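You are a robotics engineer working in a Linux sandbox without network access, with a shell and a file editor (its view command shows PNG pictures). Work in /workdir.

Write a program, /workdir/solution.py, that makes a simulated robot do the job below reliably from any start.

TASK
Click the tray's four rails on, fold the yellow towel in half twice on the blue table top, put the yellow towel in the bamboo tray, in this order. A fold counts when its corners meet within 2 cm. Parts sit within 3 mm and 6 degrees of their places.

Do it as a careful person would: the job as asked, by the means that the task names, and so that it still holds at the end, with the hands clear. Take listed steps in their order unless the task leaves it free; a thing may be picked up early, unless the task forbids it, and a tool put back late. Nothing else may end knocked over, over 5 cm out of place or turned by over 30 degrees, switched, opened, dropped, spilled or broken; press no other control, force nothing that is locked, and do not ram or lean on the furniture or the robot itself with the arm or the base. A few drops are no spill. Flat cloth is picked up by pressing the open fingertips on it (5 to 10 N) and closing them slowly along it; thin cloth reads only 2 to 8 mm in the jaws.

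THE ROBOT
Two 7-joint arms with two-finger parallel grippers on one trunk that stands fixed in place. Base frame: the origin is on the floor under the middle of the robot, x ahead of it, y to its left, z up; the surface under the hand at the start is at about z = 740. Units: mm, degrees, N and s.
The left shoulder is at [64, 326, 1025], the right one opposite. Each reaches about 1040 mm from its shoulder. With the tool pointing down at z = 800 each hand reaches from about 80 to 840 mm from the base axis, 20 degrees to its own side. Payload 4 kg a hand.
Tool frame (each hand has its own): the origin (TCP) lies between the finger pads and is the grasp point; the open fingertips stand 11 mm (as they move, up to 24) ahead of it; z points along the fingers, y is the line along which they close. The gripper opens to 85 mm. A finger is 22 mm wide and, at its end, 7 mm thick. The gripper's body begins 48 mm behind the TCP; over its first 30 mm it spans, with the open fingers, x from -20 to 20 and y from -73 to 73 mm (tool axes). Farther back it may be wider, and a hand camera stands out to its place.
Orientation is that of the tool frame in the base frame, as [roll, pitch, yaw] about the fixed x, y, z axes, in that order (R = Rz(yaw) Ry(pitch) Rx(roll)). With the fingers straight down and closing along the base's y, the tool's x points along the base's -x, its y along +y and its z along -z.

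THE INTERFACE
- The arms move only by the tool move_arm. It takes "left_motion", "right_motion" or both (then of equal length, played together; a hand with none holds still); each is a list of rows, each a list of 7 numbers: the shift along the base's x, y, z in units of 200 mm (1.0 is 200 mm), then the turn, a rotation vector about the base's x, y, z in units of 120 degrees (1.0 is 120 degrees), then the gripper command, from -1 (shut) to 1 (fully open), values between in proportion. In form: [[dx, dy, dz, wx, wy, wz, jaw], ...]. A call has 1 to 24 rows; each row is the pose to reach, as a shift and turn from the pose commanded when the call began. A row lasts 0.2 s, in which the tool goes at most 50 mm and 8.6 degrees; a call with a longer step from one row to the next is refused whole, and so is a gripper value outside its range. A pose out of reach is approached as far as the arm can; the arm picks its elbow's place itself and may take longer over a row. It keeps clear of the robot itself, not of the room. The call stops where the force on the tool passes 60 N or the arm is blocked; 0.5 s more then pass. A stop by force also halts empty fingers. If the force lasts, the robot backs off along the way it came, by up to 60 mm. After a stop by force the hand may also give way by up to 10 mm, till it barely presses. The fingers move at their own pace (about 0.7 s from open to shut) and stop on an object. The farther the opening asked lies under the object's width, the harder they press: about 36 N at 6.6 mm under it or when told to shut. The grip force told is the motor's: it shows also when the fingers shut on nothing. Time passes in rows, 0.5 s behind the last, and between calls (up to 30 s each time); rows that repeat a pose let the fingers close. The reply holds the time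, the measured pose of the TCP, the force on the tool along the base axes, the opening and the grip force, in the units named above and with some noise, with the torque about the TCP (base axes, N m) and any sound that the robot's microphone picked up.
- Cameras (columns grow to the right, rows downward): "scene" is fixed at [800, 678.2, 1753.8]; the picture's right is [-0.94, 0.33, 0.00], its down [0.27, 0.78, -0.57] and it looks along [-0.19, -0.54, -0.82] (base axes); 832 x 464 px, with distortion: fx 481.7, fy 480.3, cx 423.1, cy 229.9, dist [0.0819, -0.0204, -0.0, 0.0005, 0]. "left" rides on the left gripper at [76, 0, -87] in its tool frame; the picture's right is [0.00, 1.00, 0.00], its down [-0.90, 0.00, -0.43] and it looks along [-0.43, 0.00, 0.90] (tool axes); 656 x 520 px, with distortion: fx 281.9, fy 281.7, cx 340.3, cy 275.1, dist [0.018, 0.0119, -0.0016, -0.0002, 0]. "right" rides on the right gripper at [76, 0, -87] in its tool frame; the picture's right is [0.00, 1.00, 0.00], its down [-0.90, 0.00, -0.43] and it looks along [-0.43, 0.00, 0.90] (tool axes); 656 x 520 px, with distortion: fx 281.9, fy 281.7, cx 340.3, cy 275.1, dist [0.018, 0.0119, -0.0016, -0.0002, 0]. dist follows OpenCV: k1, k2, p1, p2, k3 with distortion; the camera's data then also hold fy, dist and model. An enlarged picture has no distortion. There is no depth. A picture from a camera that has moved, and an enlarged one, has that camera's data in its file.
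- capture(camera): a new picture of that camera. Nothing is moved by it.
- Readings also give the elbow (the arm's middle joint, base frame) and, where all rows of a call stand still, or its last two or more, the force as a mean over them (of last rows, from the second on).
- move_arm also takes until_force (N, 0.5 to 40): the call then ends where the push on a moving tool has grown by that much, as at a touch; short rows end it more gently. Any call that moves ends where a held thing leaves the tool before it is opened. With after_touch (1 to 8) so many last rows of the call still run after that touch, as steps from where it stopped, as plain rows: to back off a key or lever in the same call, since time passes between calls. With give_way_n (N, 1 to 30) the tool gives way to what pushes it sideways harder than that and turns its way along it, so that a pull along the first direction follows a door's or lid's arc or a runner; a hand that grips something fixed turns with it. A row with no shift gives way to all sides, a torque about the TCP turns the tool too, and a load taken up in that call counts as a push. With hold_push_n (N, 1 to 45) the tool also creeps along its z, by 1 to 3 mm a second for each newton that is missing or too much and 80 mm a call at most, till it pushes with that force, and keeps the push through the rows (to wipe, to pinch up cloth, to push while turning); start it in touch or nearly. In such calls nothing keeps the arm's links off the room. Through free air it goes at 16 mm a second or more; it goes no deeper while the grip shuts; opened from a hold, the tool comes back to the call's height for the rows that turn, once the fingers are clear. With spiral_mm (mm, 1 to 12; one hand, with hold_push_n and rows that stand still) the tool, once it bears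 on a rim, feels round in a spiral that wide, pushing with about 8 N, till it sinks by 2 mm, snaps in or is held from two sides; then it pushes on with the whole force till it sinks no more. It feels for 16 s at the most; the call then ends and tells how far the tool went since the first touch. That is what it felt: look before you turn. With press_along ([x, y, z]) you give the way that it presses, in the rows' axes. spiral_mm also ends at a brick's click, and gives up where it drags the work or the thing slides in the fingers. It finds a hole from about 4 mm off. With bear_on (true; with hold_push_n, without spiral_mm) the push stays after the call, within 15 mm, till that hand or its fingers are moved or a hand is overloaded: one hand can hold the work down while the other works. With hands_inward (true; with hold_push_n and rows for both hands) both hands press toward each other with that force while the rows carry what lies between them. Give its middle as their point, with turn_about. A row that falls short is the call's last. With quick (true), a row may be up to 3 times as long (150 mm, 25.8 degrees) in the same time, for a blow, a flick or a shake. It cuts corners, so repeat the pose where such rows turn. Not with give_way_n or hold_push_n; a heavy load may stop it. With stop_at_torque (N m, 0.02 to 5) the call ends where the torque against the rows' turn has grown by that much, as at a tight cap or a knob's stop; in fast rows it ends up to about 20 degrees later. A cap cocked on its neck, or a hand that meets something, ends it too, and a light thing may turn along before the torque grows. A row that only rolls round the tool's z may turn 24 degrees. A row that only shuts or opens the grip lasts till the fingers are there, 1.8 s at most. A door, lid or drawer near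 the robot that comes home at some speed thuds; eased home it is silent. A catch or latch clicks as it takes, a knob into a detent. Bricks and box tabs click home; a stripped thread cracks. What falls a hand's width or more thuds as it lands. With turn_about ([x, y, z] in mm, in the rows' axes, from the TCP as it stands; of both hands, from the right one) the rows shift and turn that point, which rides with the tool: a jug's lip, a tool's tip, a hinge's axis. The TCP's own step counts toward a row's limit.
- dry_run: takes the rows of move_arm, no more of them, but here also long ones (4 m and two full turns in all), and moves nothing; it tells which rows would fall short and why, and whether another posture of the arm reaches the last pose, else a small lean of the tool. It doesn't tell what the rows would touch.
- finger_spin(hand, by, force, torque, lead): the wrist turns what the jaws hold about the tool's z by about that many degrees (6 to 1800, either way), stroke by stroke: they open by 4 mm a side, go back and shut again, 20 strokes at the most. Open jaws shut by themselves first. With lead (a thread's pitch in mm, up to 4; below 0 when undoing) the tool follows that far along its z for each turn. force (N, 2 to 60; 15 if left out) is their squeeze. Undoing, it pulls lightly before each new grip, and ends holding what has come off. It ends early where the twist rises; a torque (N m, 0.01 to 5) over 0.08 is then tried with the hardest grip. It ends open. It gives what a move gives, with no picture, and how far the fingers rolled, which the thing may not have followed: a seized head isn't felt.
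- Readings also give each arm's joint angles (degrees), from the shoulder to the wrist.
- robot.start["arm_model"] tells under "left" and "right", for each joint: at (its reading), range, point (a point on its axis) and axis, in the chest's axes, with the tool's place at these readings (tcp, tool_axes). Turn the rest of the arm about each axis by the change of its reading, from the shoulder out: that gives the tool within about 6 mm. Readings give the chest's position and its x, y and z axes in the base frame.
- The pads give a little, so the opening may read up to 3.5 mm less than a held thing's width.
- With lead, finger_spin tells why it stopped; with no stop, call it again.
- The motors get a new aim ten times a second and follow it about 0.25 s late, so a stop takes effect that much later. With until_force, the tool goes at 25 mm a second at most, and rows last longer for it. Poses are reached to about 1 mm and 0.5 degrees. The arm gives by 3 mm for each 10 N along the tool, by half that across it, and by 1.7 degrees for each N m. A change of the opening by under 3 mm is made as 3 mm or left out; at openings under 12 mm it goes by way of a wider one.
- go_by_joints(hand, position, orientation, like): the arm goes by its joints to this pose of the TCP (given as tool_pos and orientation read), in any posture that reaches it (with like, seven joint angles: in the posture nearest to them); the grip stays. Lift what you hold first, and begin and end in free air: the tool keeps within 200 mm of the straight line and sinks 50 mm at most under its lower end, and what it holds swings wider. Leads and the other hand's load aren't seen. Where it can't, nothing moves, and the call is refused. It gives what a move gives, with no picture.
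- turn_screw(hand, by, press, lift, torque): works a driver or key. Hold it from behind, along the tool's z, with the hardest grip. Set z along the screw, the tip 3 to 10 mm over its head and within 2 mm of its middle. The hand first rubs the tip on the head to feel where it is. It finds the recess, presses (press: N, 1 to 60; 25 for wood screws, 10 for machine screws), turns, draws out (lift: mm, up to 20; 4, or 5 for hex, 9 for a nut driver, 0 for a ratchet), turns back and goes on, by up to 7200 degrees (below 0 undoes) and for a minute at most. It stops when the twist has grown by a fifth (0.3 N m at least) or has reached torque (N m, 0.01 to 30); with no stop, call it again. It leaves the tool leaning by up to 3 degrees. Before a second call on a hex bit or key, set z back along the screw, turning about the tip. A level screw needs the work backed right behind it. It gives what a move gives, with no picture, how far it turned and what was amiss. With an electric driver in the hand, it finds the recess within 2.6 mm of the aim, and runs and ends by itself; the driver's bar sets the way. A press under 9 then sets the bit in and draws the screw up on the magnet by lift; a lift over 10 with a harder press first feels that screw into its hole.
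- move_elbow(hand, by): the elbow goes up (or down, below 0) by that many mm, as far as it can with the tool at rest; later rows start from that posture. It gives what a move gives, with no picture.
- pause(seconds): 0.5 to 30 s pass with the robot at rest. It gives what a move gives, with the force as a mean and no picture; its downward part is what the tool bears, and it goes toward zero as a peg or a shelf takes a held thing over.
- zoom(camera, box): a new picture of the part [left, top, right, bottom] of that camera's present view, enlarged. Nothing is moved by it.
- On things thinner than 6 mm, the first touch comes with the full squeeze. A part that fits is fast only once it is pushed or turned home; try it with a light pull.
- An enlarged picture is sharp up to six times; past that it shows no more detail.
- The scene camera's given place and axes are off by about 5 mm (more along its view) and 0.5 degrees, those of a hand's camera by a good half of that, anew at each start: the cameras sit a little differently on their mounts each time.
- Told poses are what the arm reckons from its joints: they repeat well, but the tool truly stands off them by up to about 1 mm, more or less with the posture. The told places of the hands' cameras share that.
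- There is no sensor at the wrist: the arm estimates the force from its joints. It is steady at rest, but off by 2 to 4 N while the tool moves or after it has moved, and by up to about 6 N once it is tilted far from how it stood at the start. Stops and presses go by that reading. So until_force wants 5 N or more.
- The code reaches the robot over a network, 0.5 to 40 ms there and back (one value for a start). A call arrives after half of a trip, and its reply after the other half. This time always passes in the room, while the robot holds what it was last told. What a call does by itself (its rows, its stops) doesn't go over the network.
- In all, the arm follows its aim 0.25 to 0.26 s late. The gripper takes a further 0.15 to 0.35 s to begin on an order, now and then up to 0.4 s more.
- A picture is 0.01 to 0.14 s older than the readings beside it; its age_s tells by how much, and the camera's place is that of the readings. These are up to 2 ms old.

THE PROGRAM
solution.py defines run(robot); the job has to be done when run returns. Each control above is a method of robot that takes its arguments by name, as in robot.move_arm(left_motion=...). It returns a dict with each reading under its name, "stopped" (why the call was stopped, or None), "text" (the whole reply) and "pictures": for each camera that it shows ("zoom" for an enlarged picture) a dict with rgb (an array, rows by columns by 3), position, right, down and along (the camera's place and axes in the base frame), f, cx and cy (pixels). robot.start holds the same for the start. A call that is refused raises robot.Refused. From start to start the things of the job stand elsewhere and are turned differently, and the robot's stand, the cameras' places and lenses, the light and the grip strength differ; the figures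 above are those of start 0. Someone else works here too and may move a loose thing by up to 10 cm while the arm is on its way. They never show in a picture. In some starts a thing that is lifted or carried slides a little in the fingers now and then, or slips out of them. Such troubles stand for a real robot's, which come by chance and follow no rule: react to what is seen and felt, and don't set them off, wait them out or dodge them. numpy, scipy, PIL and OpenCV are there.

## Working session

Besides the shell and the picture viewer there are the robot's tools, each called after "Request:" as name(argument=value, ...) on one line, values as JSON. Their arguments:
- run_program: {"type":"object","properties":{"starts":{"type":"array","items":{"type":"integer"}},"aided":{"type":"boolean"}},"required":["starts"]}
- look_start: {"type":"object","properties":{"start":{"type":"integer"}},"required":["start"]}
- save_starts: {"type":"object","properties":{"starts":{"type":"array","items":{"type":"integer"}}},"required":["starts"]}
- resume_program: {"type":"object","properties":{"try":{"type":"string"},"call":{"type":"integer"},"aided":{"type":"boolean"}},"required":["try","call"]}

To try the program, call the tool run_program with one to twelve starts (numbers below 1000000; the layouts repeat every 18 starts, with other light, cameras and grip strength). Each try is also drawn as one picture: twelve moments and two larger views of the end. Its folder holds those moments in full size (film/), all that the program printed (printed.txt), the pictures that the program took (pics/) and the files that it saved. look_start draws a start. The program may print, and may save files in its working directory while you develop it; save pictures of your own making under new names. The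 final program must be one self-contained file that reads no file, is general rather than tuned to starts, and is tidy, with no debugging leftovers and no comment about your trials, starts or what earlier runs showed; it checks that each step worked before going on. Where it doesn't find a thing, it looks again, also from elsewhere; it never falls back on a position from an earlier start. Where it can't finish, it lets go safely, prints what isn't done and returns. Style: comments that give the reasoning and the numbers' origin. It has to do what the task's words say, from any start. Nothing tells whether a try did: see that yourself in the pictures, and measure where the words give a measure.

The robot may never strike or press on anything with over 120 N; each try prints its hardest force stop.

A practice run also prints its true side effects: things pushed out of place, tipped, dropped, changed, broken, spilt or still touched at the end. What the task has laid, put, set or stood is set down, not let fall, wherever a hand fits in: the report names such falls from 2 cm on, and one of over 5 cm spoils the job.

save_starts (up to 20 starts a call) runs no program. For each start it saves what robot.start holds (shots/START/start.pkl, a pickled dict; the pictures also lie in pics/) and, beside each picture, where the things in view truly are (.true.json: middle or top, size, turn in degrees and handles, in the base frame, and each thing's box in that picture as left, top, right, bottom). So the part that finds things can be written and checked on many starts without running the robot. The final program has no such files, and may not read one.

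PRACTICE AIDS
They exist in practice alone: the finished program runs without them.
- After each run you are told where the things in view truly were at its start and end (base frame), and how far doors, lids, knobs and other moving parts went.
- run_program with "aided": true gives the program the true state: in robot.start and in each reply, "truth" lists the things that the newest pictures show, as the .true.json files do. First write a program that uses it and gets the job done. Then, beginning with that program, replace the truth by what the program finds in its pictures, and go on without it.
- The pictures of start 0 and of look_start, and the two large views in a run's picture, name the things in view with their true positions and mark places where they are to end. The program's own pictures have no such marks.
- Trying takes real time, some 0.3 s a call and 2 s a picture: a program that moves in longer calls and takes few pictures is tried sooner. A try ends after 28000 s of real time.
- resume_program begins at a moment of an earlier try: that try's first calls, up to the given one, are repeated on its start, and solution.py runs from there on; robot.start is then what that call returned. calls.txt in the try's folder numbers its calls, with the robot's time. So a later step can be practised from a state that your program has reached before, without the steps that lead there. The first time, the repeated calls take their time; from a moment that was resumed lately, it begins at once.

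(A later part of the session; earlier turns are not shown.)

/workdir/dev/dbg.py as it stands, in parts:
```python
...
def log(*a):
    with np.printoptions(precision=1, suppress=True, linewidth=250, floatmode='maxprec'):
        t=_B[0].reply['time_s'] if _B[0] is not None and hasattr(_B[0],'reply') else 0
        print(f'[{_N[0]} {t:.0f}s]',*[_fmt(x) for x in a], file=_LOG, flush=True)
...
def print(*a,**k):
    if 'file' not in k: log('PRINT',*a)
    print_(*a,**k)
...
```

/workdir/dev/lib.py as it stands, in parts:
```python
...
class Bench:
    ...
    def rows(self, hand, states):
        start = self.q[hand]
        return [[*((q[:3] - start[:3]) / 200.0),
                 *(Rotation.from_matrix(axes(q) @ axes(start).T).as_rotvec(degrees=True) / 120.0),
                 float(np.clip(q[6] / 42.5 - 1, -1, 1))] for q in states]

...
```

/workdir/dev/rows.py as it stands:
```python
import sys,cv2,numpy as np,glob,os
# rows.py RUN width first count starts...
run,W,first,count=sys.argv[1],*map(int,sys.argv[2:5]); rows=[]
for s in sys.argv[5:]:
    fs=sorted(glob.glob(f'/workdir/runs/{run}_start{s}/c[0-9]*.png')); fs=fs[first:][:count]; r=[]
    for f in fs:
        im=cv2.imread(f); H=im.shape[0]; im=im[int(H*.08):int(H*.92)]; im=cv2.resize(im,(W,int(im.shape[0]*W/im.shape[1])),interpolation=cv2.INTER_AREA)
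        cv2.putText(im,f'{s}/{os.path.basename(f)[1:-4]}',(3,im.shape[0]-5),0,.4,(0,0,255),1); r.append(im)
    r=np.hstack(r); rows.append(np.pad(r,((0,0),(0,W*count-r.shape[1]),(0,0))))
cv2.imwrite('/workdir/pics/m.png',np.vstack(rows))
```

View /workdir/pics/m.png

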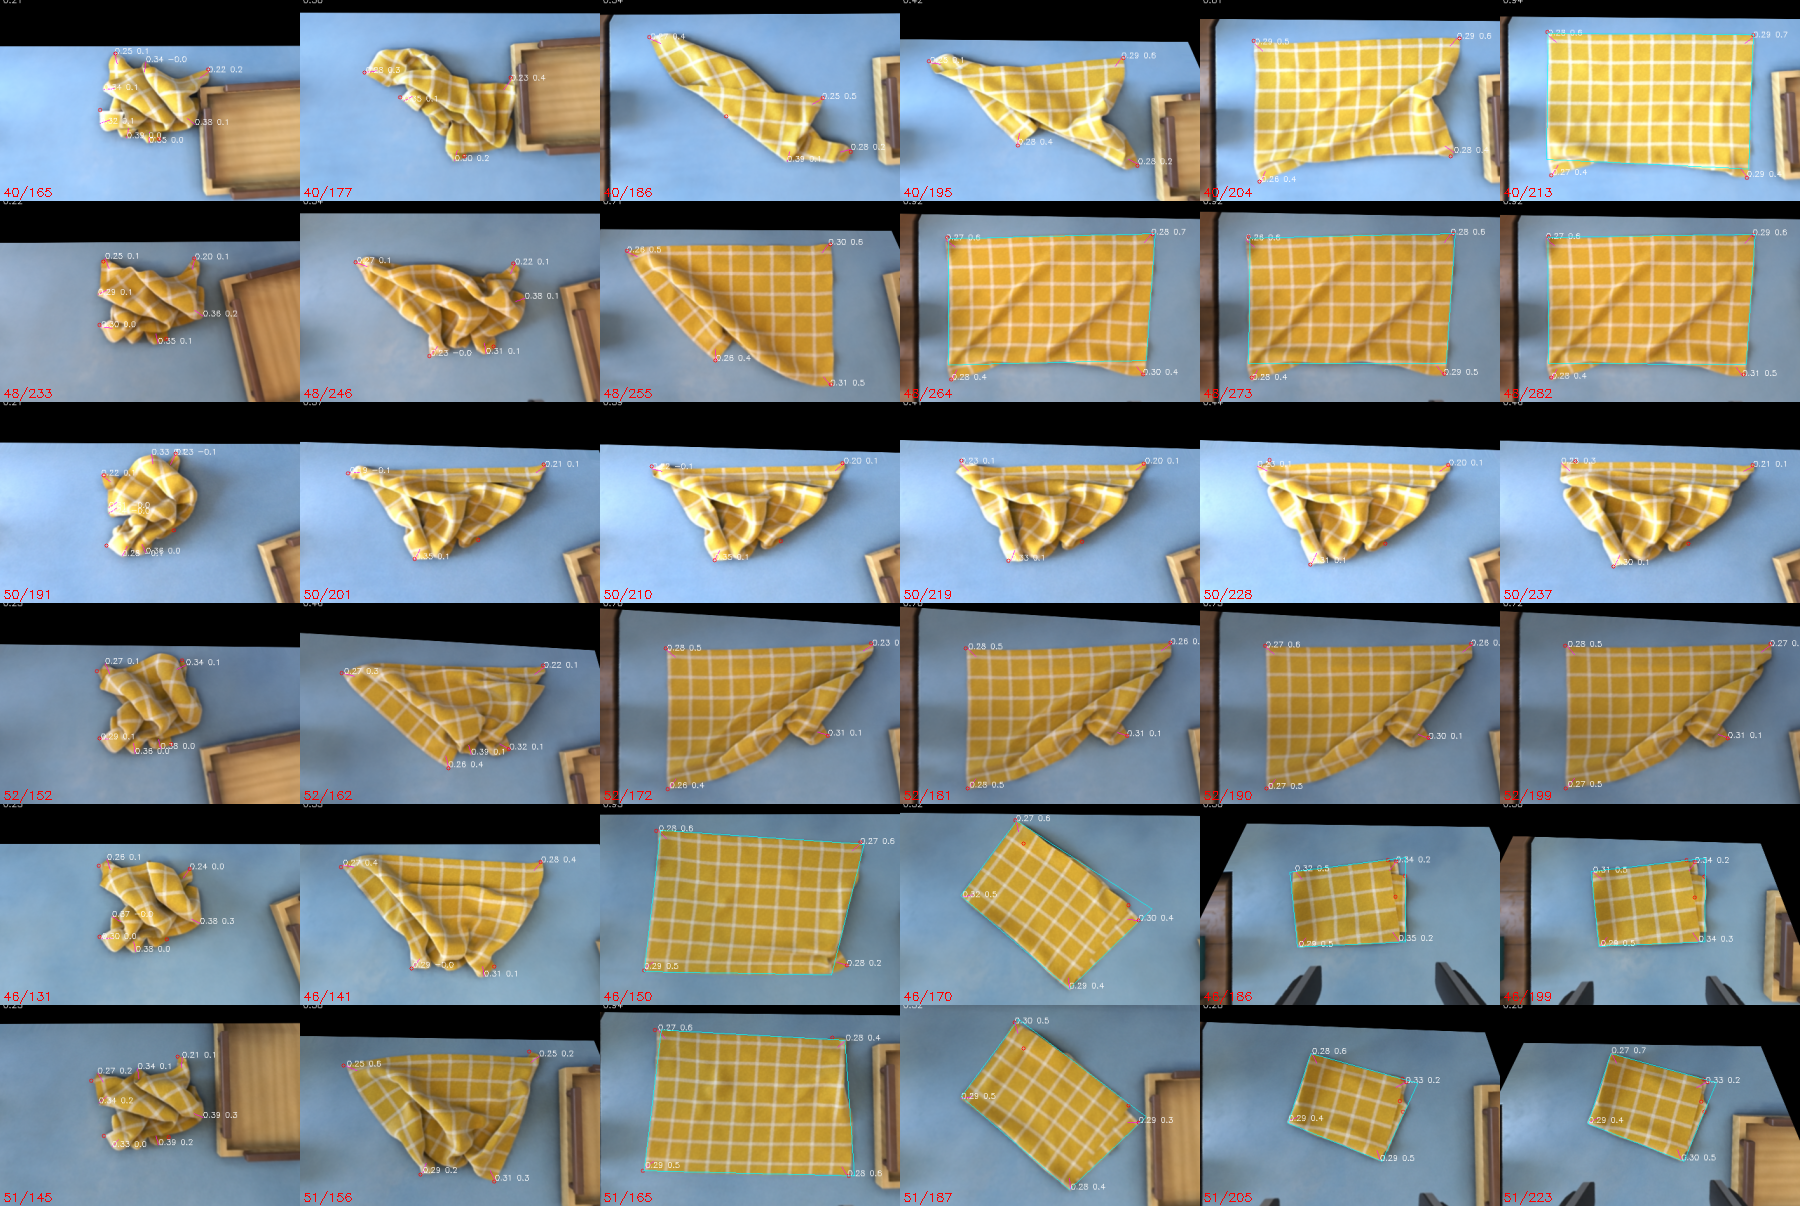

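```bash
cd /workdir; cat > dev/an1.py <<'E'
import re,sys,glob,numpy as np
np.set_printoptions(precision=0,suppress=True,linewidth=200)
def corners(l): return np.array(eval(re.search(r'\[\[.*\]\]',l).group(0)),float)
ang=lambda v:np.degrees(np.arctan2(v[1],v[0]))
for d in sys.argv[1:]:
    L=open(d+'/log.txt').read().split('\n')
    k=[i for i,l in enumerate(L) if 'SPREAD in' in l]
    if not k: continue
    k=k[0]; pre=corners([l for l in L[:k] if '[[' in l][-1])
    cr=np.array([float(x) for x in re.findall(r'-?\d+\.?\d*',L[k-1].split('first_crease')[1])[:4]]).reshape(2,2); cr=cr[np.argsort(-cr[:,0])]
    after=[corners(l) for l in L[k:] if '[[' in l]
    sh=(ang(pre[3,:2]-cr[0])+ang(pre[0,:2]-cr[1]))/2-ang(cr[0]-cr[1])-90
    sh2=(ang(cr[0]-pre[2,:2])+ang(cr[1]-pre[1,:2]))/2-ang(cr[0]-cr[1])-90
    out=[]
    for c in after[:2]:
        v=c[2,:2]+c[3,:2]-c[0,:2]-c[1,:2]; v/=np.linalg.norm(v); u=np.array([v[1],-v[0]])
        out+=[np.array([(c[1]-c[0])[:2]@u,(c[1]-c[0])[:2]@v,(c[1]-c[0])[2]]),np.array([(c[2]-c[3])[:2]@u,(c[2]-c[3])[:2]@v,(c[2]-c[3])[2]])]
    print(d[-11:],'shear L %.1f R %.1f'%(sh,sh2),'len L %.0f %.0f R %.0f %.0f'%tuple(np.linalg.norm(pre[i,:2]-cr[j]) for i,j in((0,1),(3,0),(1,1),(2,0))),'hang',*out[:2],'laid',*out[2:])
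E
python3 dev/an1.py runs/042_start19 runs/044_*; python3 dev/rows.py 044 300 -6 6 36 38 39 41 42 47
```

```text
042_start19 shear L 3.4 R 11.3 len L 226 230 R 207 167 hang [ 3. 16.  2.] [3. 7. 1.] laid
044_start36 shear L 2.2 R 10.2 len L 225 229 R 201 196 hang [ 3. 10.  0.] [6. 7. 8.] laid [4. 4. 0.] [39.  7.  0.]
044_start38 shear L -0.6 R -0.1 len L 223 227 R 224 225 hang [ 3.  8. -4.] [15.  3.  4.] laid [8. 7. 5.] [4. 2. 3.]
044_start39 shear L 1.4 R 1.6 len L 222 229 R 222 197 hang [14. 45. -4.] [-3. 32. 58.] laid [16. 34.  2.] [-39.  26.   0.]
044_start41 shear L 1.6 R 0.0 len L 223 228 R 205 228 hang [ 2. 20.  4.] [ 8. 15.  3.] laid [ 4. 19.  0.] [ 2. 15.  1.]
044_start42 shear L 1.9 R 8.5 len L 226 228 R 210 198 hang [12. 42.  2.] [ 7. 35. 54.] laid [ 7. 28.  4.] [-37.  24.   1.]
044_start46 shear L 4.3 R 7.6 len L 225 234 R 223 215 hang [14. 40. -6.] [40. 41. 36.] laid [14. 38.  0.] [31. 44.  0.]
044_start47 shear L 0.1 R 0.2 len L 224 229 R 226 217 hang [ 0.  8. -3.] [33.  4.  7.] laid [7. 1. 0.] [19. -4. -3.]
044_start51 shear L 3.0 R 3.8 len L 229 232 R 224 160 hang [33. 37. -4.] [42. 40. 40.] laid [19. 40.  0.] [36. 49.  0.]
```

View /workdir/pics/m.png

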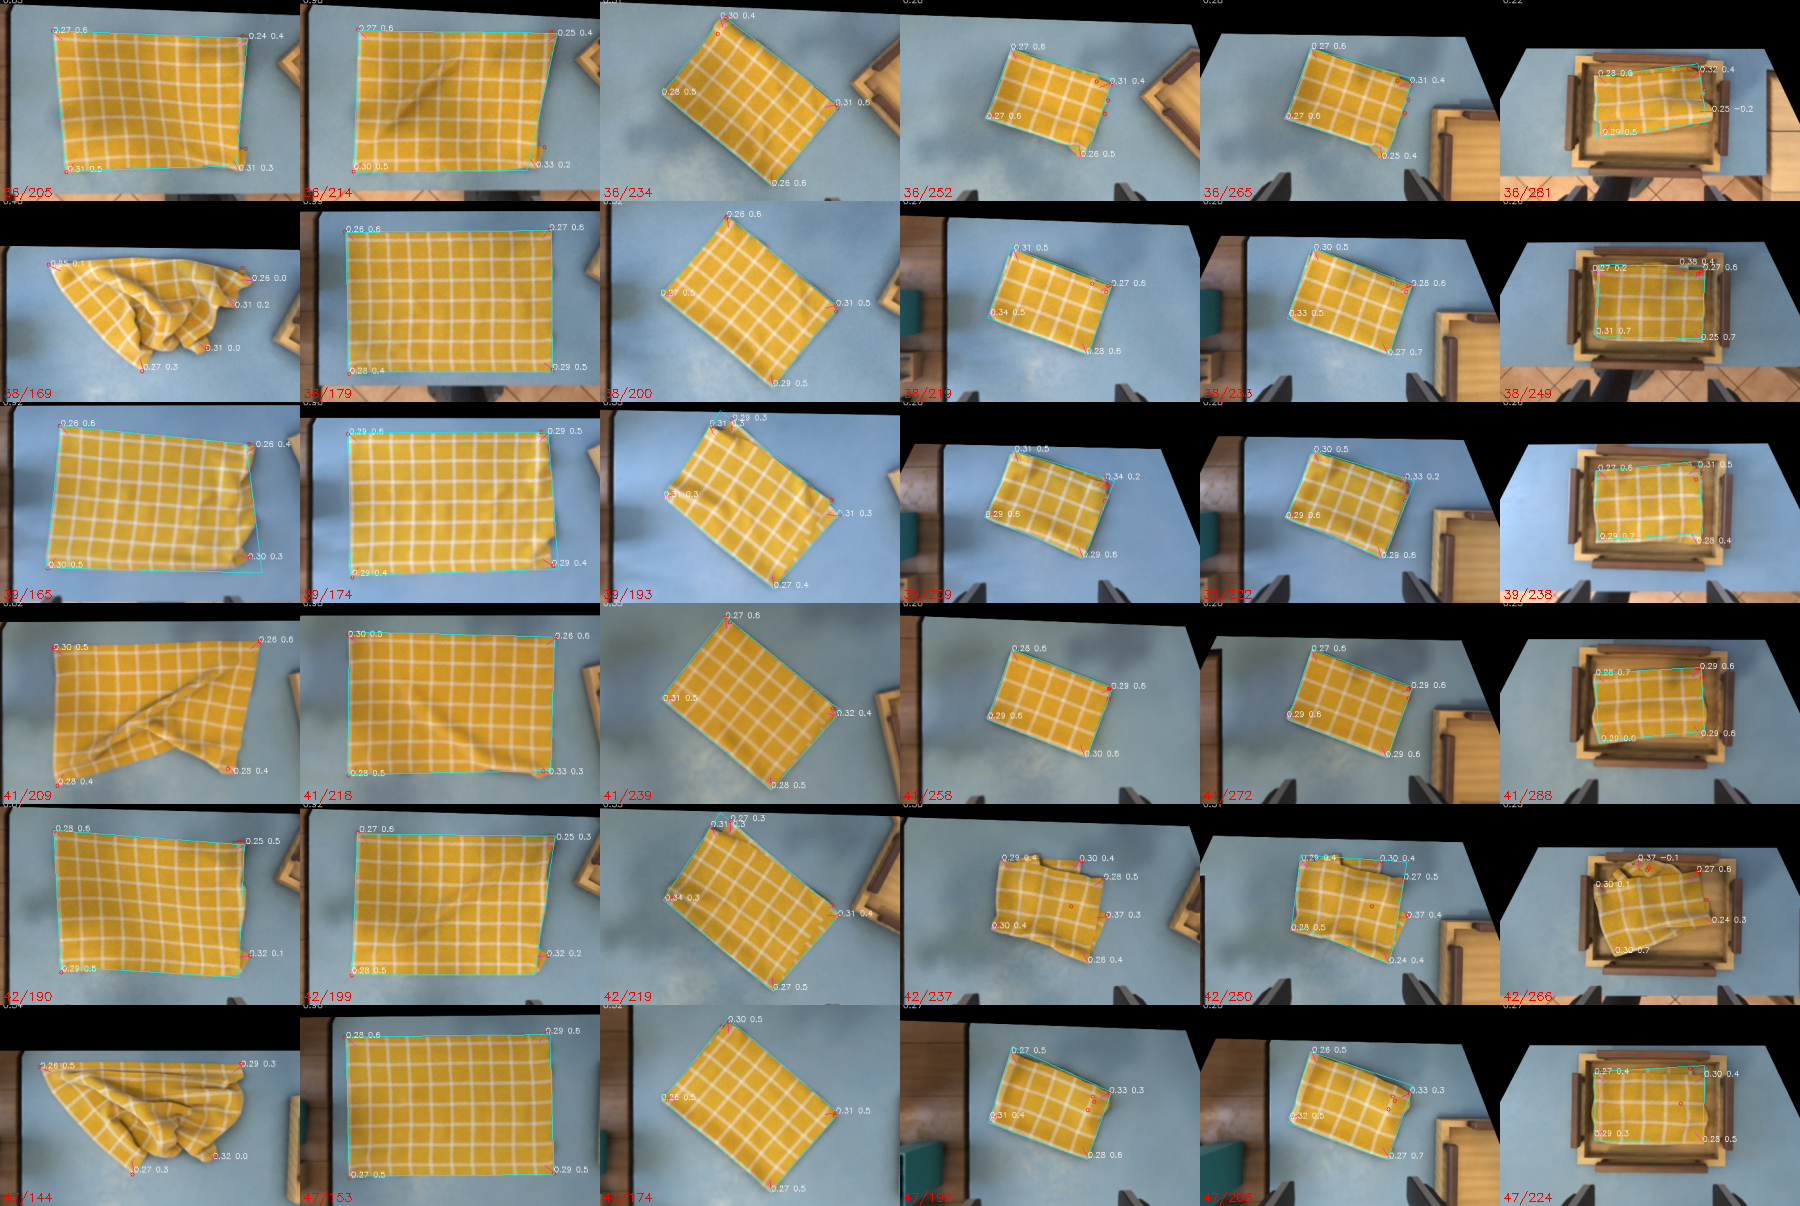

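```bash
cd /workdir; cat > dev/crop.py <<'E'
import sys,json,glob,cv2,numpy as np
run=sys.argv[1]; rows=[]
for s in sys.argv[2:]:
    r=[]
    for f in sorted(glob.glob(f'/workdir/runs/{run}_start{s}/pics/*_scene.png'))[1:3]:
        im=cv2.imread(f); b,g,rr=np.moveaxis(im.astype(float)+10,2,0)
        m=cv2.blur(((g/b>2.0)&(rr/g<1.5)).astype(np.float32),(41,41)); y,x=np.unravel_index(m.argmax(),m.shape)
        c=cv2.getRectSubPix(im,(150,130),(float(x),float(y))); c=cv2.resize(c,None,fx=3,fy=3,interpolation=cv2.INTER_CUBIC)
        cv2.putText(c,s+' '+f[-13:-10],(3,15),0,.5,(0,0,255),1); r.append(c)
    rows.append(np.vstack(r))
cv2.imwrite('/workdir/pics/m.png',np.hstack(rows))
E
python3 dev/crop.py 044 38 39 42 46; grep -n "capture" runs/044_start39/calls.txt | tail -12 | cut -c1-80; sed -n 174,192p runs/044_start39/calls.txt | cut -c1-150
```

```text
191:191 328.3 s capture
193:193 329.5 s capture
195:195 334.4 s capture
201:201 357.0 s capture
209:209 370.7 s capture
211:211 374.4 s capture
220:220 389.3 s capture
222:222 393.4 s capture
224:224 396.1 s capture
230:230 412.6 s capture
238:238 430.2 s capture
247:247 444.8 s capture
174 287.2 s capture
175 290.6 s move_arm
176 290.6 s capture
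177 291.9 s move_arm
178 293.9 s move_arm
179 304.0 s move_arm
180 308.1 s move_arm
181 312.2 s move_arm
182 312.2 s capture
183 315.2 s move_arm
184 318.1 s move_arm
185 319.4 s move_arm
186 322.7 s move_arm
187 324.1 s move_arm
188 324.8 s move_arm
189 325.5 s move_arm
190 328.2 s move_arm
191 328.3 s capture
192 329.4 s move_arm
```

View /workdir/pics/m.png

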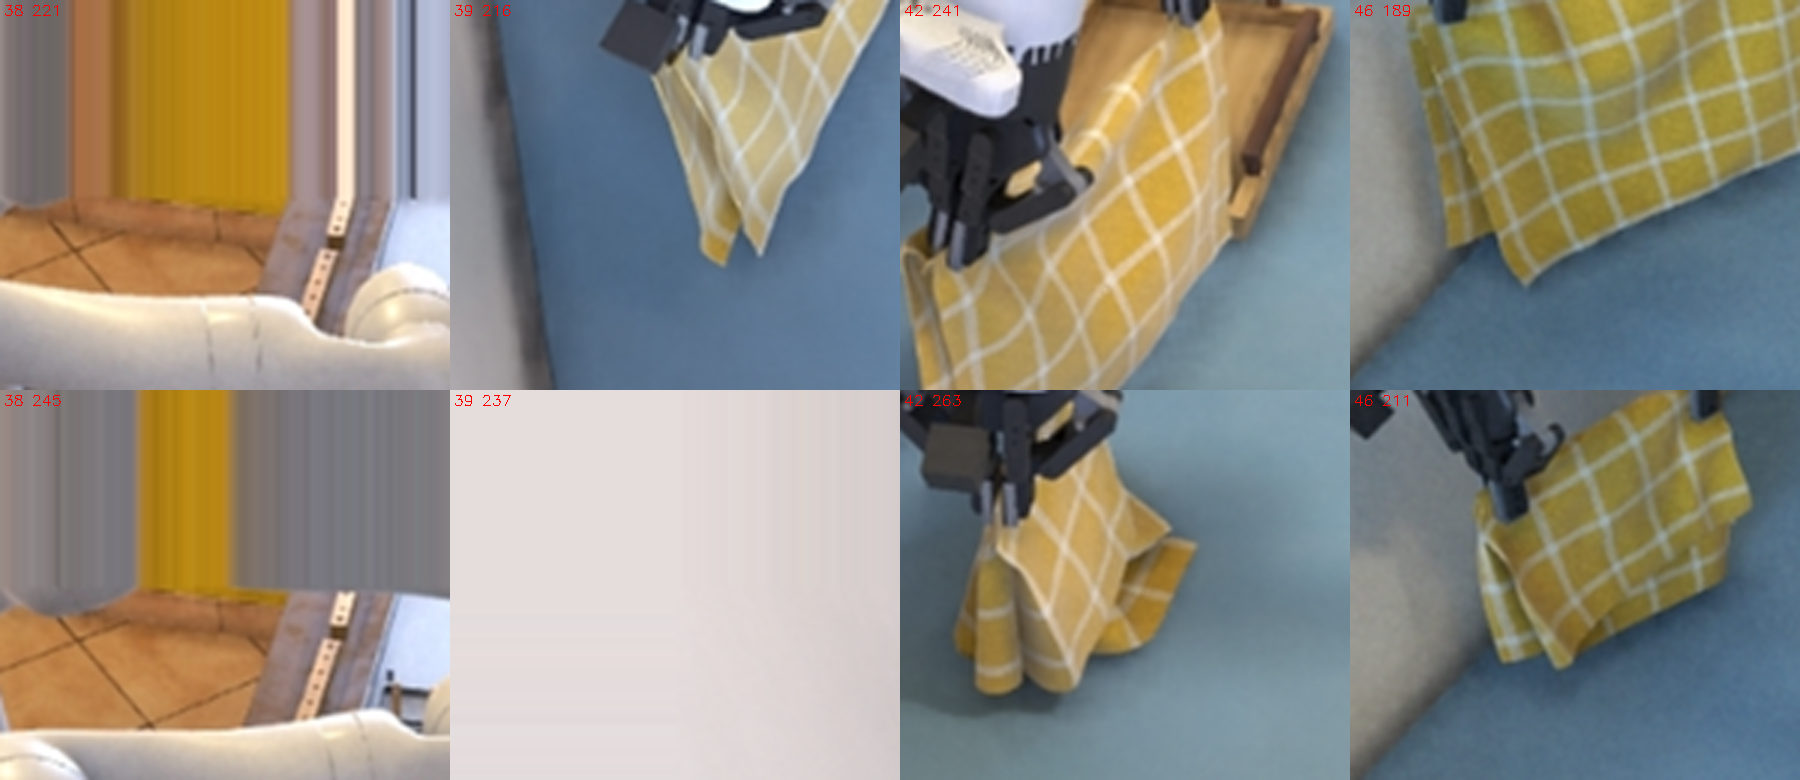

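```bash
cd /workdir/dev; wc -l *.py; cat b.sh; cat lib.py
```

```text
   18 an1.py
   11 crop.py
   40 cx.py
    2 d24.py
   67 dbg.py
    4 ed.py
  110 ex.py
   10 ld.py
  370 lib.py
   10 m1.py
    5 m2.py
   13 m3.py
   13 mont.py
   13 off.py
    8 ortho.py
  154 rails.py
  365 railwork.py
   10 rows.py
    8 t1.py
    9 t2.py
   26 t3.py
   10 t4.py
    7 t5.py
   18 t6.py
    5 t7.py
   16 t_inhand.py
    3 t_inhand2.py
   19 t_rails.py
   28 t_roll.py
   12 t_roll2.py
  114 towel.py
  209 towelwork.py
   91 tray.py
    9 x1.py
   18 x2.py
   18 x3.py
   25 x4.py
   19 x5.py
   20 x6.py
 1907 total
#!/bin/sh
cd /workdir/dev; F=""; for f in lib tray rails railwork towel towelwork; do [ -f $f.py ] && F="$F $f.py"; done
cat $F dbg.py "$@" > ../solution.py; python3 -m py_compile ../solution.py && rm -rf ../__pycache__; date
from collections import namedtuple

import cv2
import numpy as np
from scipy import ndimage
from scipy.optimize import least_squares
from scipy.spatial.transform import Rotation

HANDS = ("left", "right")
OTHER = {"left": "right", "right": "left"}
SIDE = {"left": 1.0, "right": -1.0}
SHOULDER = {"left": np.array([64.0, 326.0, 1025.0]), "right": np.array([64.0, -326.0, 1025.0])}
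UPPER_ARM, FOREARM, WRIST = 421.0, 314.0, 310.0     # from the arm model; WRIST ends at the TCP
REACH = 712.0                               # shoulder to wrist: 735 with a straight elbow, less a margin
TIP = 24.0                                  # nearly shut fingertips stand this far ahead of the TCP
CAMERA = np.array([76.0, 0.0, -87.0])       # a hand camera's place in the tool frame
GAZE = np.array([-0.125, 0.0, 0.992])       # halfway between the picture's top and the fingertips
TABLE_Z = 740.0
TABLE_HALF = np.array([314.0, 487.0])       # of the blue top, along x and y
UP, DOWN = np.array([0.0, 0.0, 1.0]), [0.0, 0.0, -1.0]


class Mishap(Exception):
    """A step went wrong in a way that a new look and another try may mend."""


class Stuck(Exception):
    """A step can't be done; the text says why."""


def unit(v):
    v = np.asarray(v, float)
    return v / max(np.linalg.norm(v), 1e-9)


def way(deg):
    return np.array([np.cos(np.radians(deg)), np.sin(np.radians(deg))])


def angle(v):
    return float(np.degrees(np.arctan2(v[1], v[0])))


def wrap(deg, period=360.0):
    return (deg + period / 2) % period - period / 2


def across(v):
    return np.array([-v[1], v[0]])


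def at(xy, z):
    return np.array([xy[0], xy[1], z], float)


def dist(a, b):
    return float(np.linalg.norm(np.asarray(a, float) - np.asarray(b, float)))


def ramp(value, low, high):
    return np.clip((value - low) / (high - low), 0, 1)


def grid(centre, heading, half, z, cell):
    """Points of a level rectangle; rows run along heading, columns to its left."""
    u = np.arange(-half[0], half[0] + cell / 2, cell)[:, None, None]
    v = np.arange(-half[1], half[1] + cell / 2, cell)[None, :, None]
    return at(centre, z) + u * at(way(heading), 0) + v * at(across(way(heading)), 0)


def disc(radius):
    return cv2.getStructuringElement(cv2.MORPH_ELLIPSE, (2 * int(round(radius)) + 1,) * 2)


def largest_patch(mask):
    labels, count = ndimage.label(mask)
    return labels == 1 + np.bincount(labels.ravel())[1:].argmax() if count else mask


# ---------------------------------------------------------------- poses

def pose(point, heading, lean=(0.0, 0.0), opening=85.0):
    """A hand's state as [x, y, z, heading, lean x, lean y, opening].

    heading is the compass direction of the tool's x (the camera's side) with the fingers
    down; it is never wrapped, so that paths keep off the wrist's stop at about +-180.
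    lean then tips the fingers toward that level direction by its length in degrees."""
    return np.array([*point, heading, *lean, opening], float)


def swing(lean):
    return Rotation.from_rotvec([lean[1], -lean[0], 0.0], degrees=True).as_matrix()


def axes(q):
    c, s = way(q[3])
    return swing(q[4:6]) @ np.array([[c, s, 0.0], [s, -c, 0.0], [0.0, 0.0, -1.0]])


def changed(q, point=None, heading=None, lean=None, opening=None, shift=(0, 0, 0)):
    return pose((q[:3] if point is None else np.asarray(point, float)) + shift,
                q[3] if heading is None else heading, q[4:6] if lean is None else lean,
                q[6] if opening is None else opening)


def tip_of(q):
    return q[:3] + TIP * axes(q)[:, 2]


def tip_pose(tip, heading, lean=(0.0, 0.0), opening=85.0):
    """The pose that has the shut fingertips at that point."""
    q = pose(tip, heading, lean, opening)
    q[:3] -= TIP * axes(q)[:, 2]
    return q


def in_reach(hand, q):
    """Whether the arm, elbow up, gets there without straightening or bending the wrist to its stop (117)."""
    z = axes(q)[:, 2]
    line = q[:3] - WRIST * z - SHOULDER[hand]
    span = np.linalg.norm(line)
    if not 300 < span <= REACH:
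        return False
    line /= span
    at_wrist = np.arccos((span ** 2 + FOREARM ** 2 - UPPER_ARM ** 2) / (2 * span * FOREARM))
    forearm = line * np.cos(at_wrist) - unit(UP - line[2] * line) * np.sin(at_wrist)
    return forearm @ z > np.cos(np.radians(107))


def outward(hand, point):
    return angle(np.asarray(point[:2]) - SHOULDER[hand][:2])


def heading_near(hand, point, heading, period=360.0):
    """The same heading, counted from the middle of the wrist's range (camera outward)."""
    middle = outward(hand, point)
    return middle + wrap(heading - middle, period)


def reaching(hand, tip, heading, lean=(0.0, 0.0), opening=85.0):
    """Fingertips at tip, leaning away from the shoulder by as little as the reach demands."""
    for extra in range(0, 90, 2):
        q = tip_pose(tip, heading, lean + extra * way(outward(hand, tip)), opening)
        if in_reach(hand, q):
            return q
    return tip_pose(tip, heading, lean, opening)


def viewing(hand, point, heading, distance):
    """The pose that has point in the middle of what the hand's camera sees past the open fingers."""
    for lean in range(0, 60, 2):
        q = pose(point, heading, lean * way(outward(hand, point)))
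        q[:3] -= axes(q) @ (CAMERA + distance * GAZE)
        if in_reach(hand, q):
            break
    return q


def aside(hand):
    """Where an idle hand waits, clear of the other arm and of its camera's view."""
    return pose((400.0, 400.0 * SIDE[hand], 1020.0), 0.0)


# ---------------------------------------------------------------- pictures

class View:
    """A hand camera's picture, freed of distortion, with its colours measured against the blue top.

    red is log(R/G) and yellow is log(G/B), each less the top's own value, so that neither shade nor
    colour cast matters. Measured (red, yellow): top (0, 0), rail (0.45, 0.3), tray (0.4, 0.52),
    towel (0.45, 0.9 and more), the towel's stripes (0.25, 0.3)."""

    def __init__(self, picture, mount, opening, tint=None):
        self.K = np.array([[picture["f"], 0, picture["cx"]],
                           [0, picture.get("fy", picture["f"]), picture["cy"]], [0, 0, 1.0]])
        self.told = (np.array(picture["position"], float),
                     np.array([picture["right"], picture["down"], picture["along"]], float))
        self.correct(mount)
        rows, cols = picture["rgb"].shape[:2]
        u, v = cv2.initUndistortRectifyMap(self.K, np.array(picture.get("dist", np.zeros(5)), float),
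                                           None, self.K, (cols, rows), cv2.CV_32FC1)
        rgb = cv2.remap(picture["rgb"].astype(np.float32), u, v, cv2.INTER_LINEAR, None, cv2.BORDER_REPLICATE)
        self.log = np.log(cv2.GaussianBlur(rgb, (0, 0), 0.6) + 12.0)
        # The fingertips begin 0.10 to 0.16 below the optical axis, the knuckles 0.33 below it.
        side, low = np.abs(u - self.K[0, 2]) / self.K[0, 0], (v - self.K[1, 2]) / self.K[1, 1]
        gap, tips = opening / 255.0, 0.08 + 0.06 * opening / 85.0
        fingers = (low > tips) & (side > gap - 0.04) & (side < gap + 0.16 + 1.2 * (low - tips))
        self.seen = (u > 1) & (u < cols - 2) & (v > 1) & (v < rows - 2) & ~fingers & (low < 0.30)
        chroma = self.log[..., :2] - self.log[..., 1:]
        if tint is None:        # the top is the one large bluish thing in a first, wide view
            tint = chroma[self.seen][np.argsort(chroma[self.seen].sum(1))[self.seen.sum() // 8]]
        like_top = self.seen & (np.abs(chroma - tint).max(2) < 0.1)
        self.tint = np.median(chroma[like_top], axis=0) if like_top.sum() > 5000 else tint
        self.red, self.yellow = np.moveaxis(chroma - self.tint, 2, 0)
        self.blue = self.seen & (np.abs(self.red) < 0.14) & (np.abs(self.yellow) < 0.2)
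        self.dyed = self.seen & (self.yellow - self.red > 0.4) & (self.yellow > 0.7)

    def correct(self, mount):
        """mount: how far the camera truly sits off its told place (mm) and axes (degrees)."""
        place, R = self.told
        self.place = place + mount[:3] @ R
        self.R = Rotation.from_rotvec(mount[3:], degrees=True).as_matrix() @ R

    def pixels(self, points):
        c = (np.asarray(points, float) - self.place) @ self.R.T @ self.K.T
        return np.clip(c[..., :2] / np.maximum(c[..., 2:], 1e-3), -5000, 5000)

    def on_level(self, pixels, z):
        rays = np.column_stack([pixels, np.ones(len(pixels))]) @ np.linalg.inv(self.K).T @ self.R
        return self.place + rays * ((z - self.place[2]) / rays[:, 2])[:, None]

    def sample(self, points, image):
        """The image's values at a 2-d array of points; 0 outside the picture."""
        uv = self.pixels(points).astype(np.float32)
        return cv2.remap(image.astype(np.float32), uv[..., 0], uv[..., 1], cv2.INTER_LINEAR)

    def shows(self, points):
        return self.sample(points, self.seen) > 0.99

    def region(self, outline):
        """The pixels within a convex outline of points in space."""
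        mask = np.zeros(self.seen.shape, np.uint8)
        ahead = outline[(outline - self.place) @ self.R[2] > 30]
        if len(ahead):
            cv2.fillConvexPoly(mask, cv2.convexHull(np.round(self.pixels(ahead)).astype(np.int32)), 1)
        return mask > 0

    def edges(self, points, normals, span):
        """For each point of an expected outline: how far out (mm) the colour changes most."""
        steps = np.linspace(-span, span, 41)
        line = points[:, None] + steps[None, :, None] * normals[:, None]
        profile = ndimage.gaussian_filter1d(self.sample(line, self.log), 1.0, axis=1)
        slope = np.linalg.norm(np.gradient(profile, steps, axis=1), axis=2)
        k = np.clip(slope.argmax(1), 1, len(steps) - 2)
        a, b, c = (slope[np.arange(len(k)), k + i] for i in (-1, 0, 1))
        between = np.clip(0.5 * (a - c) / np.minimum(a - 2 * b + c, -1e-6), -1, 1)
        return steps[k] + between * (steps[1] - steps[0])


# ---------------------------------------------------------------- the robot at its table

class Bench:
    """The arms and their cameras, with what is known of the table and the tray."""

    def __init__(self, robot):
        self.robot = robot
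        self.q = {h: pose((0, 0, 0), -180.0 * SIDE[h]) for h in HANDS}
        self.mount = {h: np.zeros(6) for h in HANDS}
        self.tint = {h: None for h in HANDS}
        self.table = None           # middle of the blue top
        self.overview = []
        self.tray = None            # x, y and the heading of its length
        self.tray_home = None       # where the tray is to go back to, once it has been pulled away
        self.filled = set()         # sides of the tray that have their rail
        self.clicks = 0
        self.towel = None           # where to look for the towel first
        self.take(robot.start)

    def take(self, reply):
        """Rows are relative, so each call starts from the pose that was last measured."""
        self.reply = reply
        self.clicks += "snap" in str(reply.get("heard"))
        for h in HANDS:
            R = Rotation.from_euler("xyz", reply[h + "_orientation"], degrees=True).as_matrix()
            lean = unit(R[:2, 2]) * np.degrees(np.arccos(np.clip(-R[2, 2], -1, 1)))
            heading = angle((swing(lean).T @ R)[:2, 0])
            old = self.q[h]
            self.q[h] = pose(reply[h + "_tool_pos"], old[3] + wrap(heading - old[3]), lean, old[6])

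    def width(self, hand):
        return self.reply[hand + "_grip_width"]

    def rows(self, hand, states):
        start = self.q[hand]
        return [[*((q[:3] - start[:3]) / 200.0),
                 *(Rotation.from_matrix(axes(q) @ axes(start).T).as_rotvec(degrees=True) / 120.0),
                 float(np.clip(q[6] / 42.5 - 1, -1, 1))] for q in states]

    def move(self, step=42.0, turn=7.5, rest=0, **goals):
        """Go through one pose or a list of poses for each hand named, in rows of at most step mm and
        turn degrees; other keywords go to move_arm. Tells whether a touch that was asked for ended it."""
        paths = {h: np.atleast_2d(goals.pop(h)) for h in HANDS if h in goals}
        states = {h: [] for h in paths}
        last = {h: self.q[h] for h in paths}
        for k in range(len(next(iter(paths.values())))):
            gaps = [paths[h][k] - last[h] for h in paths]
            n = int(np.ceil(max(max(np.linalg.norm(g[:3]) / step, np.linalg.norm(g[3:6]) / turn, 1)
                                for g in gaps)))
            for h, gap in zip(paths, gaps):
                states[h] += [last[h] + gap * (i + 1) / n for i in range(n)]
                last[h] = paths[h][k]
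        for h in paths:
            states[h] += [last[h]] * rest
        total = len(states[h])
        size = int(np.ceil(total / np.ceil(total / 20)))
        for i in range(0, total, size):
            part = {h: states[h][i:i + size] for h in paths}
            try:
                reply = self.robot.move_arm(**{h + "_motion": self.rows(h, part[h]) for h in paths}, **goals)
            except self.robot.Refused as refusal:
                raise Mishap(f"a move was refused: {refusal}")
            for h in paths:
                self.q[h] = part[h][-1].copy()
            self.take(reply)
            if reply["stopped"] and "as much as was asked" in reply["stopped"]:
                return True
            if reply["stopped"] and "spiral_mm" not in goals:
                raise Mishap(reply["stopped"].split(";")[0])
            if "out of reach" in reply["text"]:
                raise Mishap("a pose was out of reach")
        return False

    def reset_posture(self, hand, q):
        """Go to q with the shoulder bent forward and the elbow up: all joints are mid-range there."""
        side, bearing = SIDE[hand], outward(hand, q)
        like = [-side * bearing, 25, 0, 85, 0, 70, -side * (q[3] - bearing)]
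        reply = self.robot.go_by_joints(
            hand=hand, position=q[:3].tolist(), like=[float(a) for a in like],
            orientation=Rotation.from_matrix(axes(q)).as_euler("xyz", degrees=True).tolist())
        self.q[hand] = changed(q, opening=self.q[hand][6])
        self.take(reply)

    def go_empty(self, drift=60, **goals):
        """Move empty hands high over the table. Near the shoulder the arm's first and third joints
        drift apart, until the elbow sinks or a joint meets its stop: that is set right here."""
        for hand, q in goals.items():
            joints = self.reply[hand + "_joint angles"]
            if abs(joints[2]) > drift or joints[3] < 0:
                self.lift(hand, 950)
                self.reset_posture(hand, pose((520.0, 300.0 * SIDE[hand], 1000.0), 0.0))
        self.move(**goals)

    def grip(self, hand, opening):
        self.move(**{hand: changed(self.q[hand], opening=opening)})

    def lift(self, hand, z):
        """Straight up to z at least, leaning only if the reach demands it."""
        q = self.q[hand]
        if q[2] < z:
            self.move(**{hand: reaching(hand, tip_of(q) + (z - q[2]) * UP, q[3], q[4:6], q[6])})

    def look(self, hand):
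        picture = self.robot.capture(camera=hand)["pictures"][hand]
        view = View(picture, self.mount[hand], self.width(hand), self.tint[hand])
        self.tint[hand] = view.tint
        return view

    def look_at(self, hand, xy, distance, heading=0.0):
        """A picture of that place on the table, with the other hand out of the way."""
        self.go_empty(**{OTHER[hand]: aside(OTHER[hand]), hand: viewing(hand, at(xy, TABLE_Z), heading, distance)})
        return self.look(hand)

    def look_over(self):
        """Two pictures, the left hand's and the right hand's, that together show all within reach."""
        self.go_empty(**{h: viewing(h, at(self.table + [-70, 240 * SIDE[h]], TABLE_Z), 0, 530) for h in HANDS})
        self.overview = [self.look(hand) for hand in HANDS]
        return self.overview

    def inside(self, xy):
        """How far xy lies within the edges of the blue top."""
        return (TABLE_HALF - np.abs(np.asarray(xy)[..., :2] - self.table)).min(-1)


def find_table(views):
    """The middle of the top's rectangle that takes in the most blue and the least else."""
    cell = 4.0
    level = grid((620.0, 0.0), 0, (700, 900), TABLE_Z, cell)
    votes = sum(v.sample(level, 2.0 * largest_patch(v.blue) - v.seen) for v in views)
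    score = ndimage.uniform_filter(votes, 2 * (TABLE_HALF // cell) + 1, mode="constant")
    return level[np.unravel_index(score.argmax(), score.shape)][:2]
```

```bash
cd /workdir/dev; cat towel.py
```

```text
# ---------------------------------------------------------------- seeing the towel

TOWEL = np.array([450.0, 313.0])    # length and width; a stripe of the plaid halves each to within 3 mm
CELL = 2.0

# A tip of the outline: where it is, a point well on the cloth behind it, the share of a disc round it
# that is cloth (a quarter at a square corner), how well its flanks follow the plaid, its place on the outline.
Tip = namedtuple("Tip", "point inner share hemmed index")


class Shape(namedtuple("Shape", "corners kept heading")):
    """A quadrilateral. Side k runs from corner k to the next; kept tells how well the outline follows it."""

    def side(self, k):
        return self.corners[k % 4], self.corners[(k + 1) % 4]

    def side_middle(self, k):
        return np.mean(self.side(k), axis=0)

    @property
    def size(self):
        """From side 2 to side 0, and from side 3 to side 1."""
        return np.array([dist(self.side_middle(k), self.side_middle(k + 2)) for k in (0, 1)])


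def tray_box(tray):
    return np.array([at(tray[:2] + u * way(tray[2]) * TRAY_HALF[0] + v * across(way(tray[2])) * TRAY_HALF[1], z)
                     for u in (-1, 1) for v in (-1, 1) for z in (TABLE_Z, RAIL_TOP)])


def fourfold(image):
    """Edge directions as complex numbers that are alike for edges at right angles."""
    g = ndimage.gaussian_filter(image, 0.8, order=(1, 0)) + 1j * ndimage.gaussian_filter(image, 0.8, order=(0, 1))
    return g ** 4 / (np.abs(g) ** 2 + 1e-9)


class Cloth:
    """The towel from above, on a map of the top whose rows run along x and whose columns run along y."""

    def __init__(self, bench, view, z=TABLE_Z + 2):
        level = grid(bench.table, 0, TABLE_HALF + 60, z, CELL)
        self.view, self.xy = view, level[..., :2]
        red, self.yellow, seen = view.sample(level, view.red), view.sample(level, view.yellow), view.shows(level)
        dyed = view.sample(level, view.dyed) > 0.5
        # On the blue, all that is reddish is towel. Before wood or the floor only its dye tells it.
        on_blue = seen & (bench.inside(level) > 5) & (view.sample(level, view.region(tray_box(bench.tray))) == 0)
        mask = ndimage.binary_closing(ndimage.binary_opening(dyed, disc(1)), disc(5)) | (on_blue & (red > 0.2))
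        labels, count = ndimage.label(ndimage.binary_opening(mask, disc(1)))
        self.mask = ndimage.binary_fill_holes(labels == 1 + np.bincount(labels[dyed], minlength=count + 2)[1:].argmax())
        self.area = self.mask.sum() * CELL ** 2 / TOWEL.prod()      # as a share of the flat towel's
        if self.area < 0.05:
            raise Mishap("the towel is not in the picture")
        self.middle = self.xy[self.mask].mean(0)
        self.whole = seen[ndimage.binary_dilation(self.mask, disc(2))].all()
        self.weave = fourfold(self.yellow) * ndimage.binary_erosion(self.mask, disc(2))
        contour = max(cv2.findContours(self.mask.astype(np.uint8), cv2.RETR_EXTERNAL, cv2.CHAIN_APPROX_NONE)[0], key=len)
        cells = tuple(contour[:, 0, ::-1].T)
        self.outline = self.xy[cells]
        # A hem runs along the stripes beside it (1); a fold mostly runs askew of them (down to -1).
        tangent = ndimage.gaussian_filter1d(self.outline, 3, axis=0, order=1, mode="wrap") @ [1, 1j]
        stripes = ndimage.gaussian_filter(self.weave, 6)[cells] / (ndimage.gaussian_filter(np.abs(self.weave), 6)[cells] + 1e-9)
        self.hemmed = (stripes * np.exp(-4j * np.angle(tangent))).real
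        share = cv2.filter2D(self.mask.astype(np.float32), -1, disc(20) / disc(20).sum())[cells]
        share += np.linspace(0, 1e-4, len(share))       # no ties
        flanks = ndimage.uniform_filter1d(self.hemmed, 51, mode="wrap")
        self.tips = []
        for k in np.flatnonzero((share == ndimage.minimum_filter1d(share, 41, mode="wrap")) & (share < 0.39)):
            self.tips.append(Tip(self.outline[k], self.inner(k), share[k], flanks[k], k))

    def inner(self, k):
        """A point well on the cloth behind point k of the outline."""
        return self.xy[self.mask & (np.linalg.norm(self.xy - self.outline[k], axis=2) < 42)].mean(0)

    def has_moved(self, view):
        """Whether that picture shows blue top well within the outline, or dye well outside it."""
        level = np.dstack([self.xy, np.full(self.mask.shape, TABLE_Z + 2)])
        depth = CELL * (ndimage.distance_transform_edt(self.mask) - ndimage.distance_transform_edt(~self.mask))
        blue, dyed = view.sample(level, view.blue) > 0.9, view.sample(level, view.dyed) > 0.9
        # What stands up from the top seems to lie farther out, the more so the lower the camera is.
        margin = 10 if self.shape(0).kept.min() > 0.8 else 70
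        return (blue & (depth > margin / 3 + 3)).sum() + (dyed & (depth < -margin)).sum() > 150

    def shape(self, toward):
        """The four straight sides that the outline keeps to most. Side 0 faces along the plaid, about
        toward that heading; the others follow to the left. Cloth shears, so each side may be askew."""
        heading = toward + wrap(np.degrees(np.angle(self.weave.sum())) / 4 - toward, 90)
        lines = []
        for k in range(4):
            normals = way(heading + 90 * k + np.arange(-12.0, 12.1))
            out = self.outline @ normals
            levels = out.max(0) - np.arange(0.0, 36.0)[:, None]
            votes = (np.abs(out[:, None] - levels) < 2.5).sum(0)
            i, j = np.unravel_index(votes.argmax(), votes.shape)
            on = self.outline[np.abs(out[:, j] - levels[i, j]) < 4]
            normal = np.linalg.eigh(np.cov(on.T) + 100 * np.eye(2) - 100 * np.outer(normals[:, j], normals[:, j]))[1][:, 0]
            normal *= np.sign(normal @ normals[:, j])
            lines.append([*normal, on.mean(0) @ normal + CELL / 2])
        lines = np.array(lines)
        corners = np.array([np.linalg.solve(lines[[k - 1, k], :2], lines[[k - 1, k], 2]) for k in range(4)])
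        ends = zip(corners, np.roll(corners, -1, 0))
        return Shape(corners, np.array([self.keeps_to(a, b) for a, b in ends]), heading)

    def keeps_to(self, a, b):
        """The share of the line from a to b along which the outline runs."""
        return (np.linalg.norm(np.linspace(a, b, 40)[:, None] - self.outline, axis=2).min(1) < 6).mean()

    def stripe_near(self, point, along):
        """How far along from point the nearest cross stripe lies; None if there is none within 20 mm."""
        band = grid(point, angle(along), (30, 18), TABLE_Z + 2, 1.0)
        yellow = ndimage.gaussian_filter1d(self.view.sample(band, self.view.yellow).mean(1), 2.0)
        k = 10 + yellow[10:-10].argmin()
        return k - 30.0 if min(yellow[k - 9], yellow[k + 9]) - yellow[k] > 0.15 else None
```

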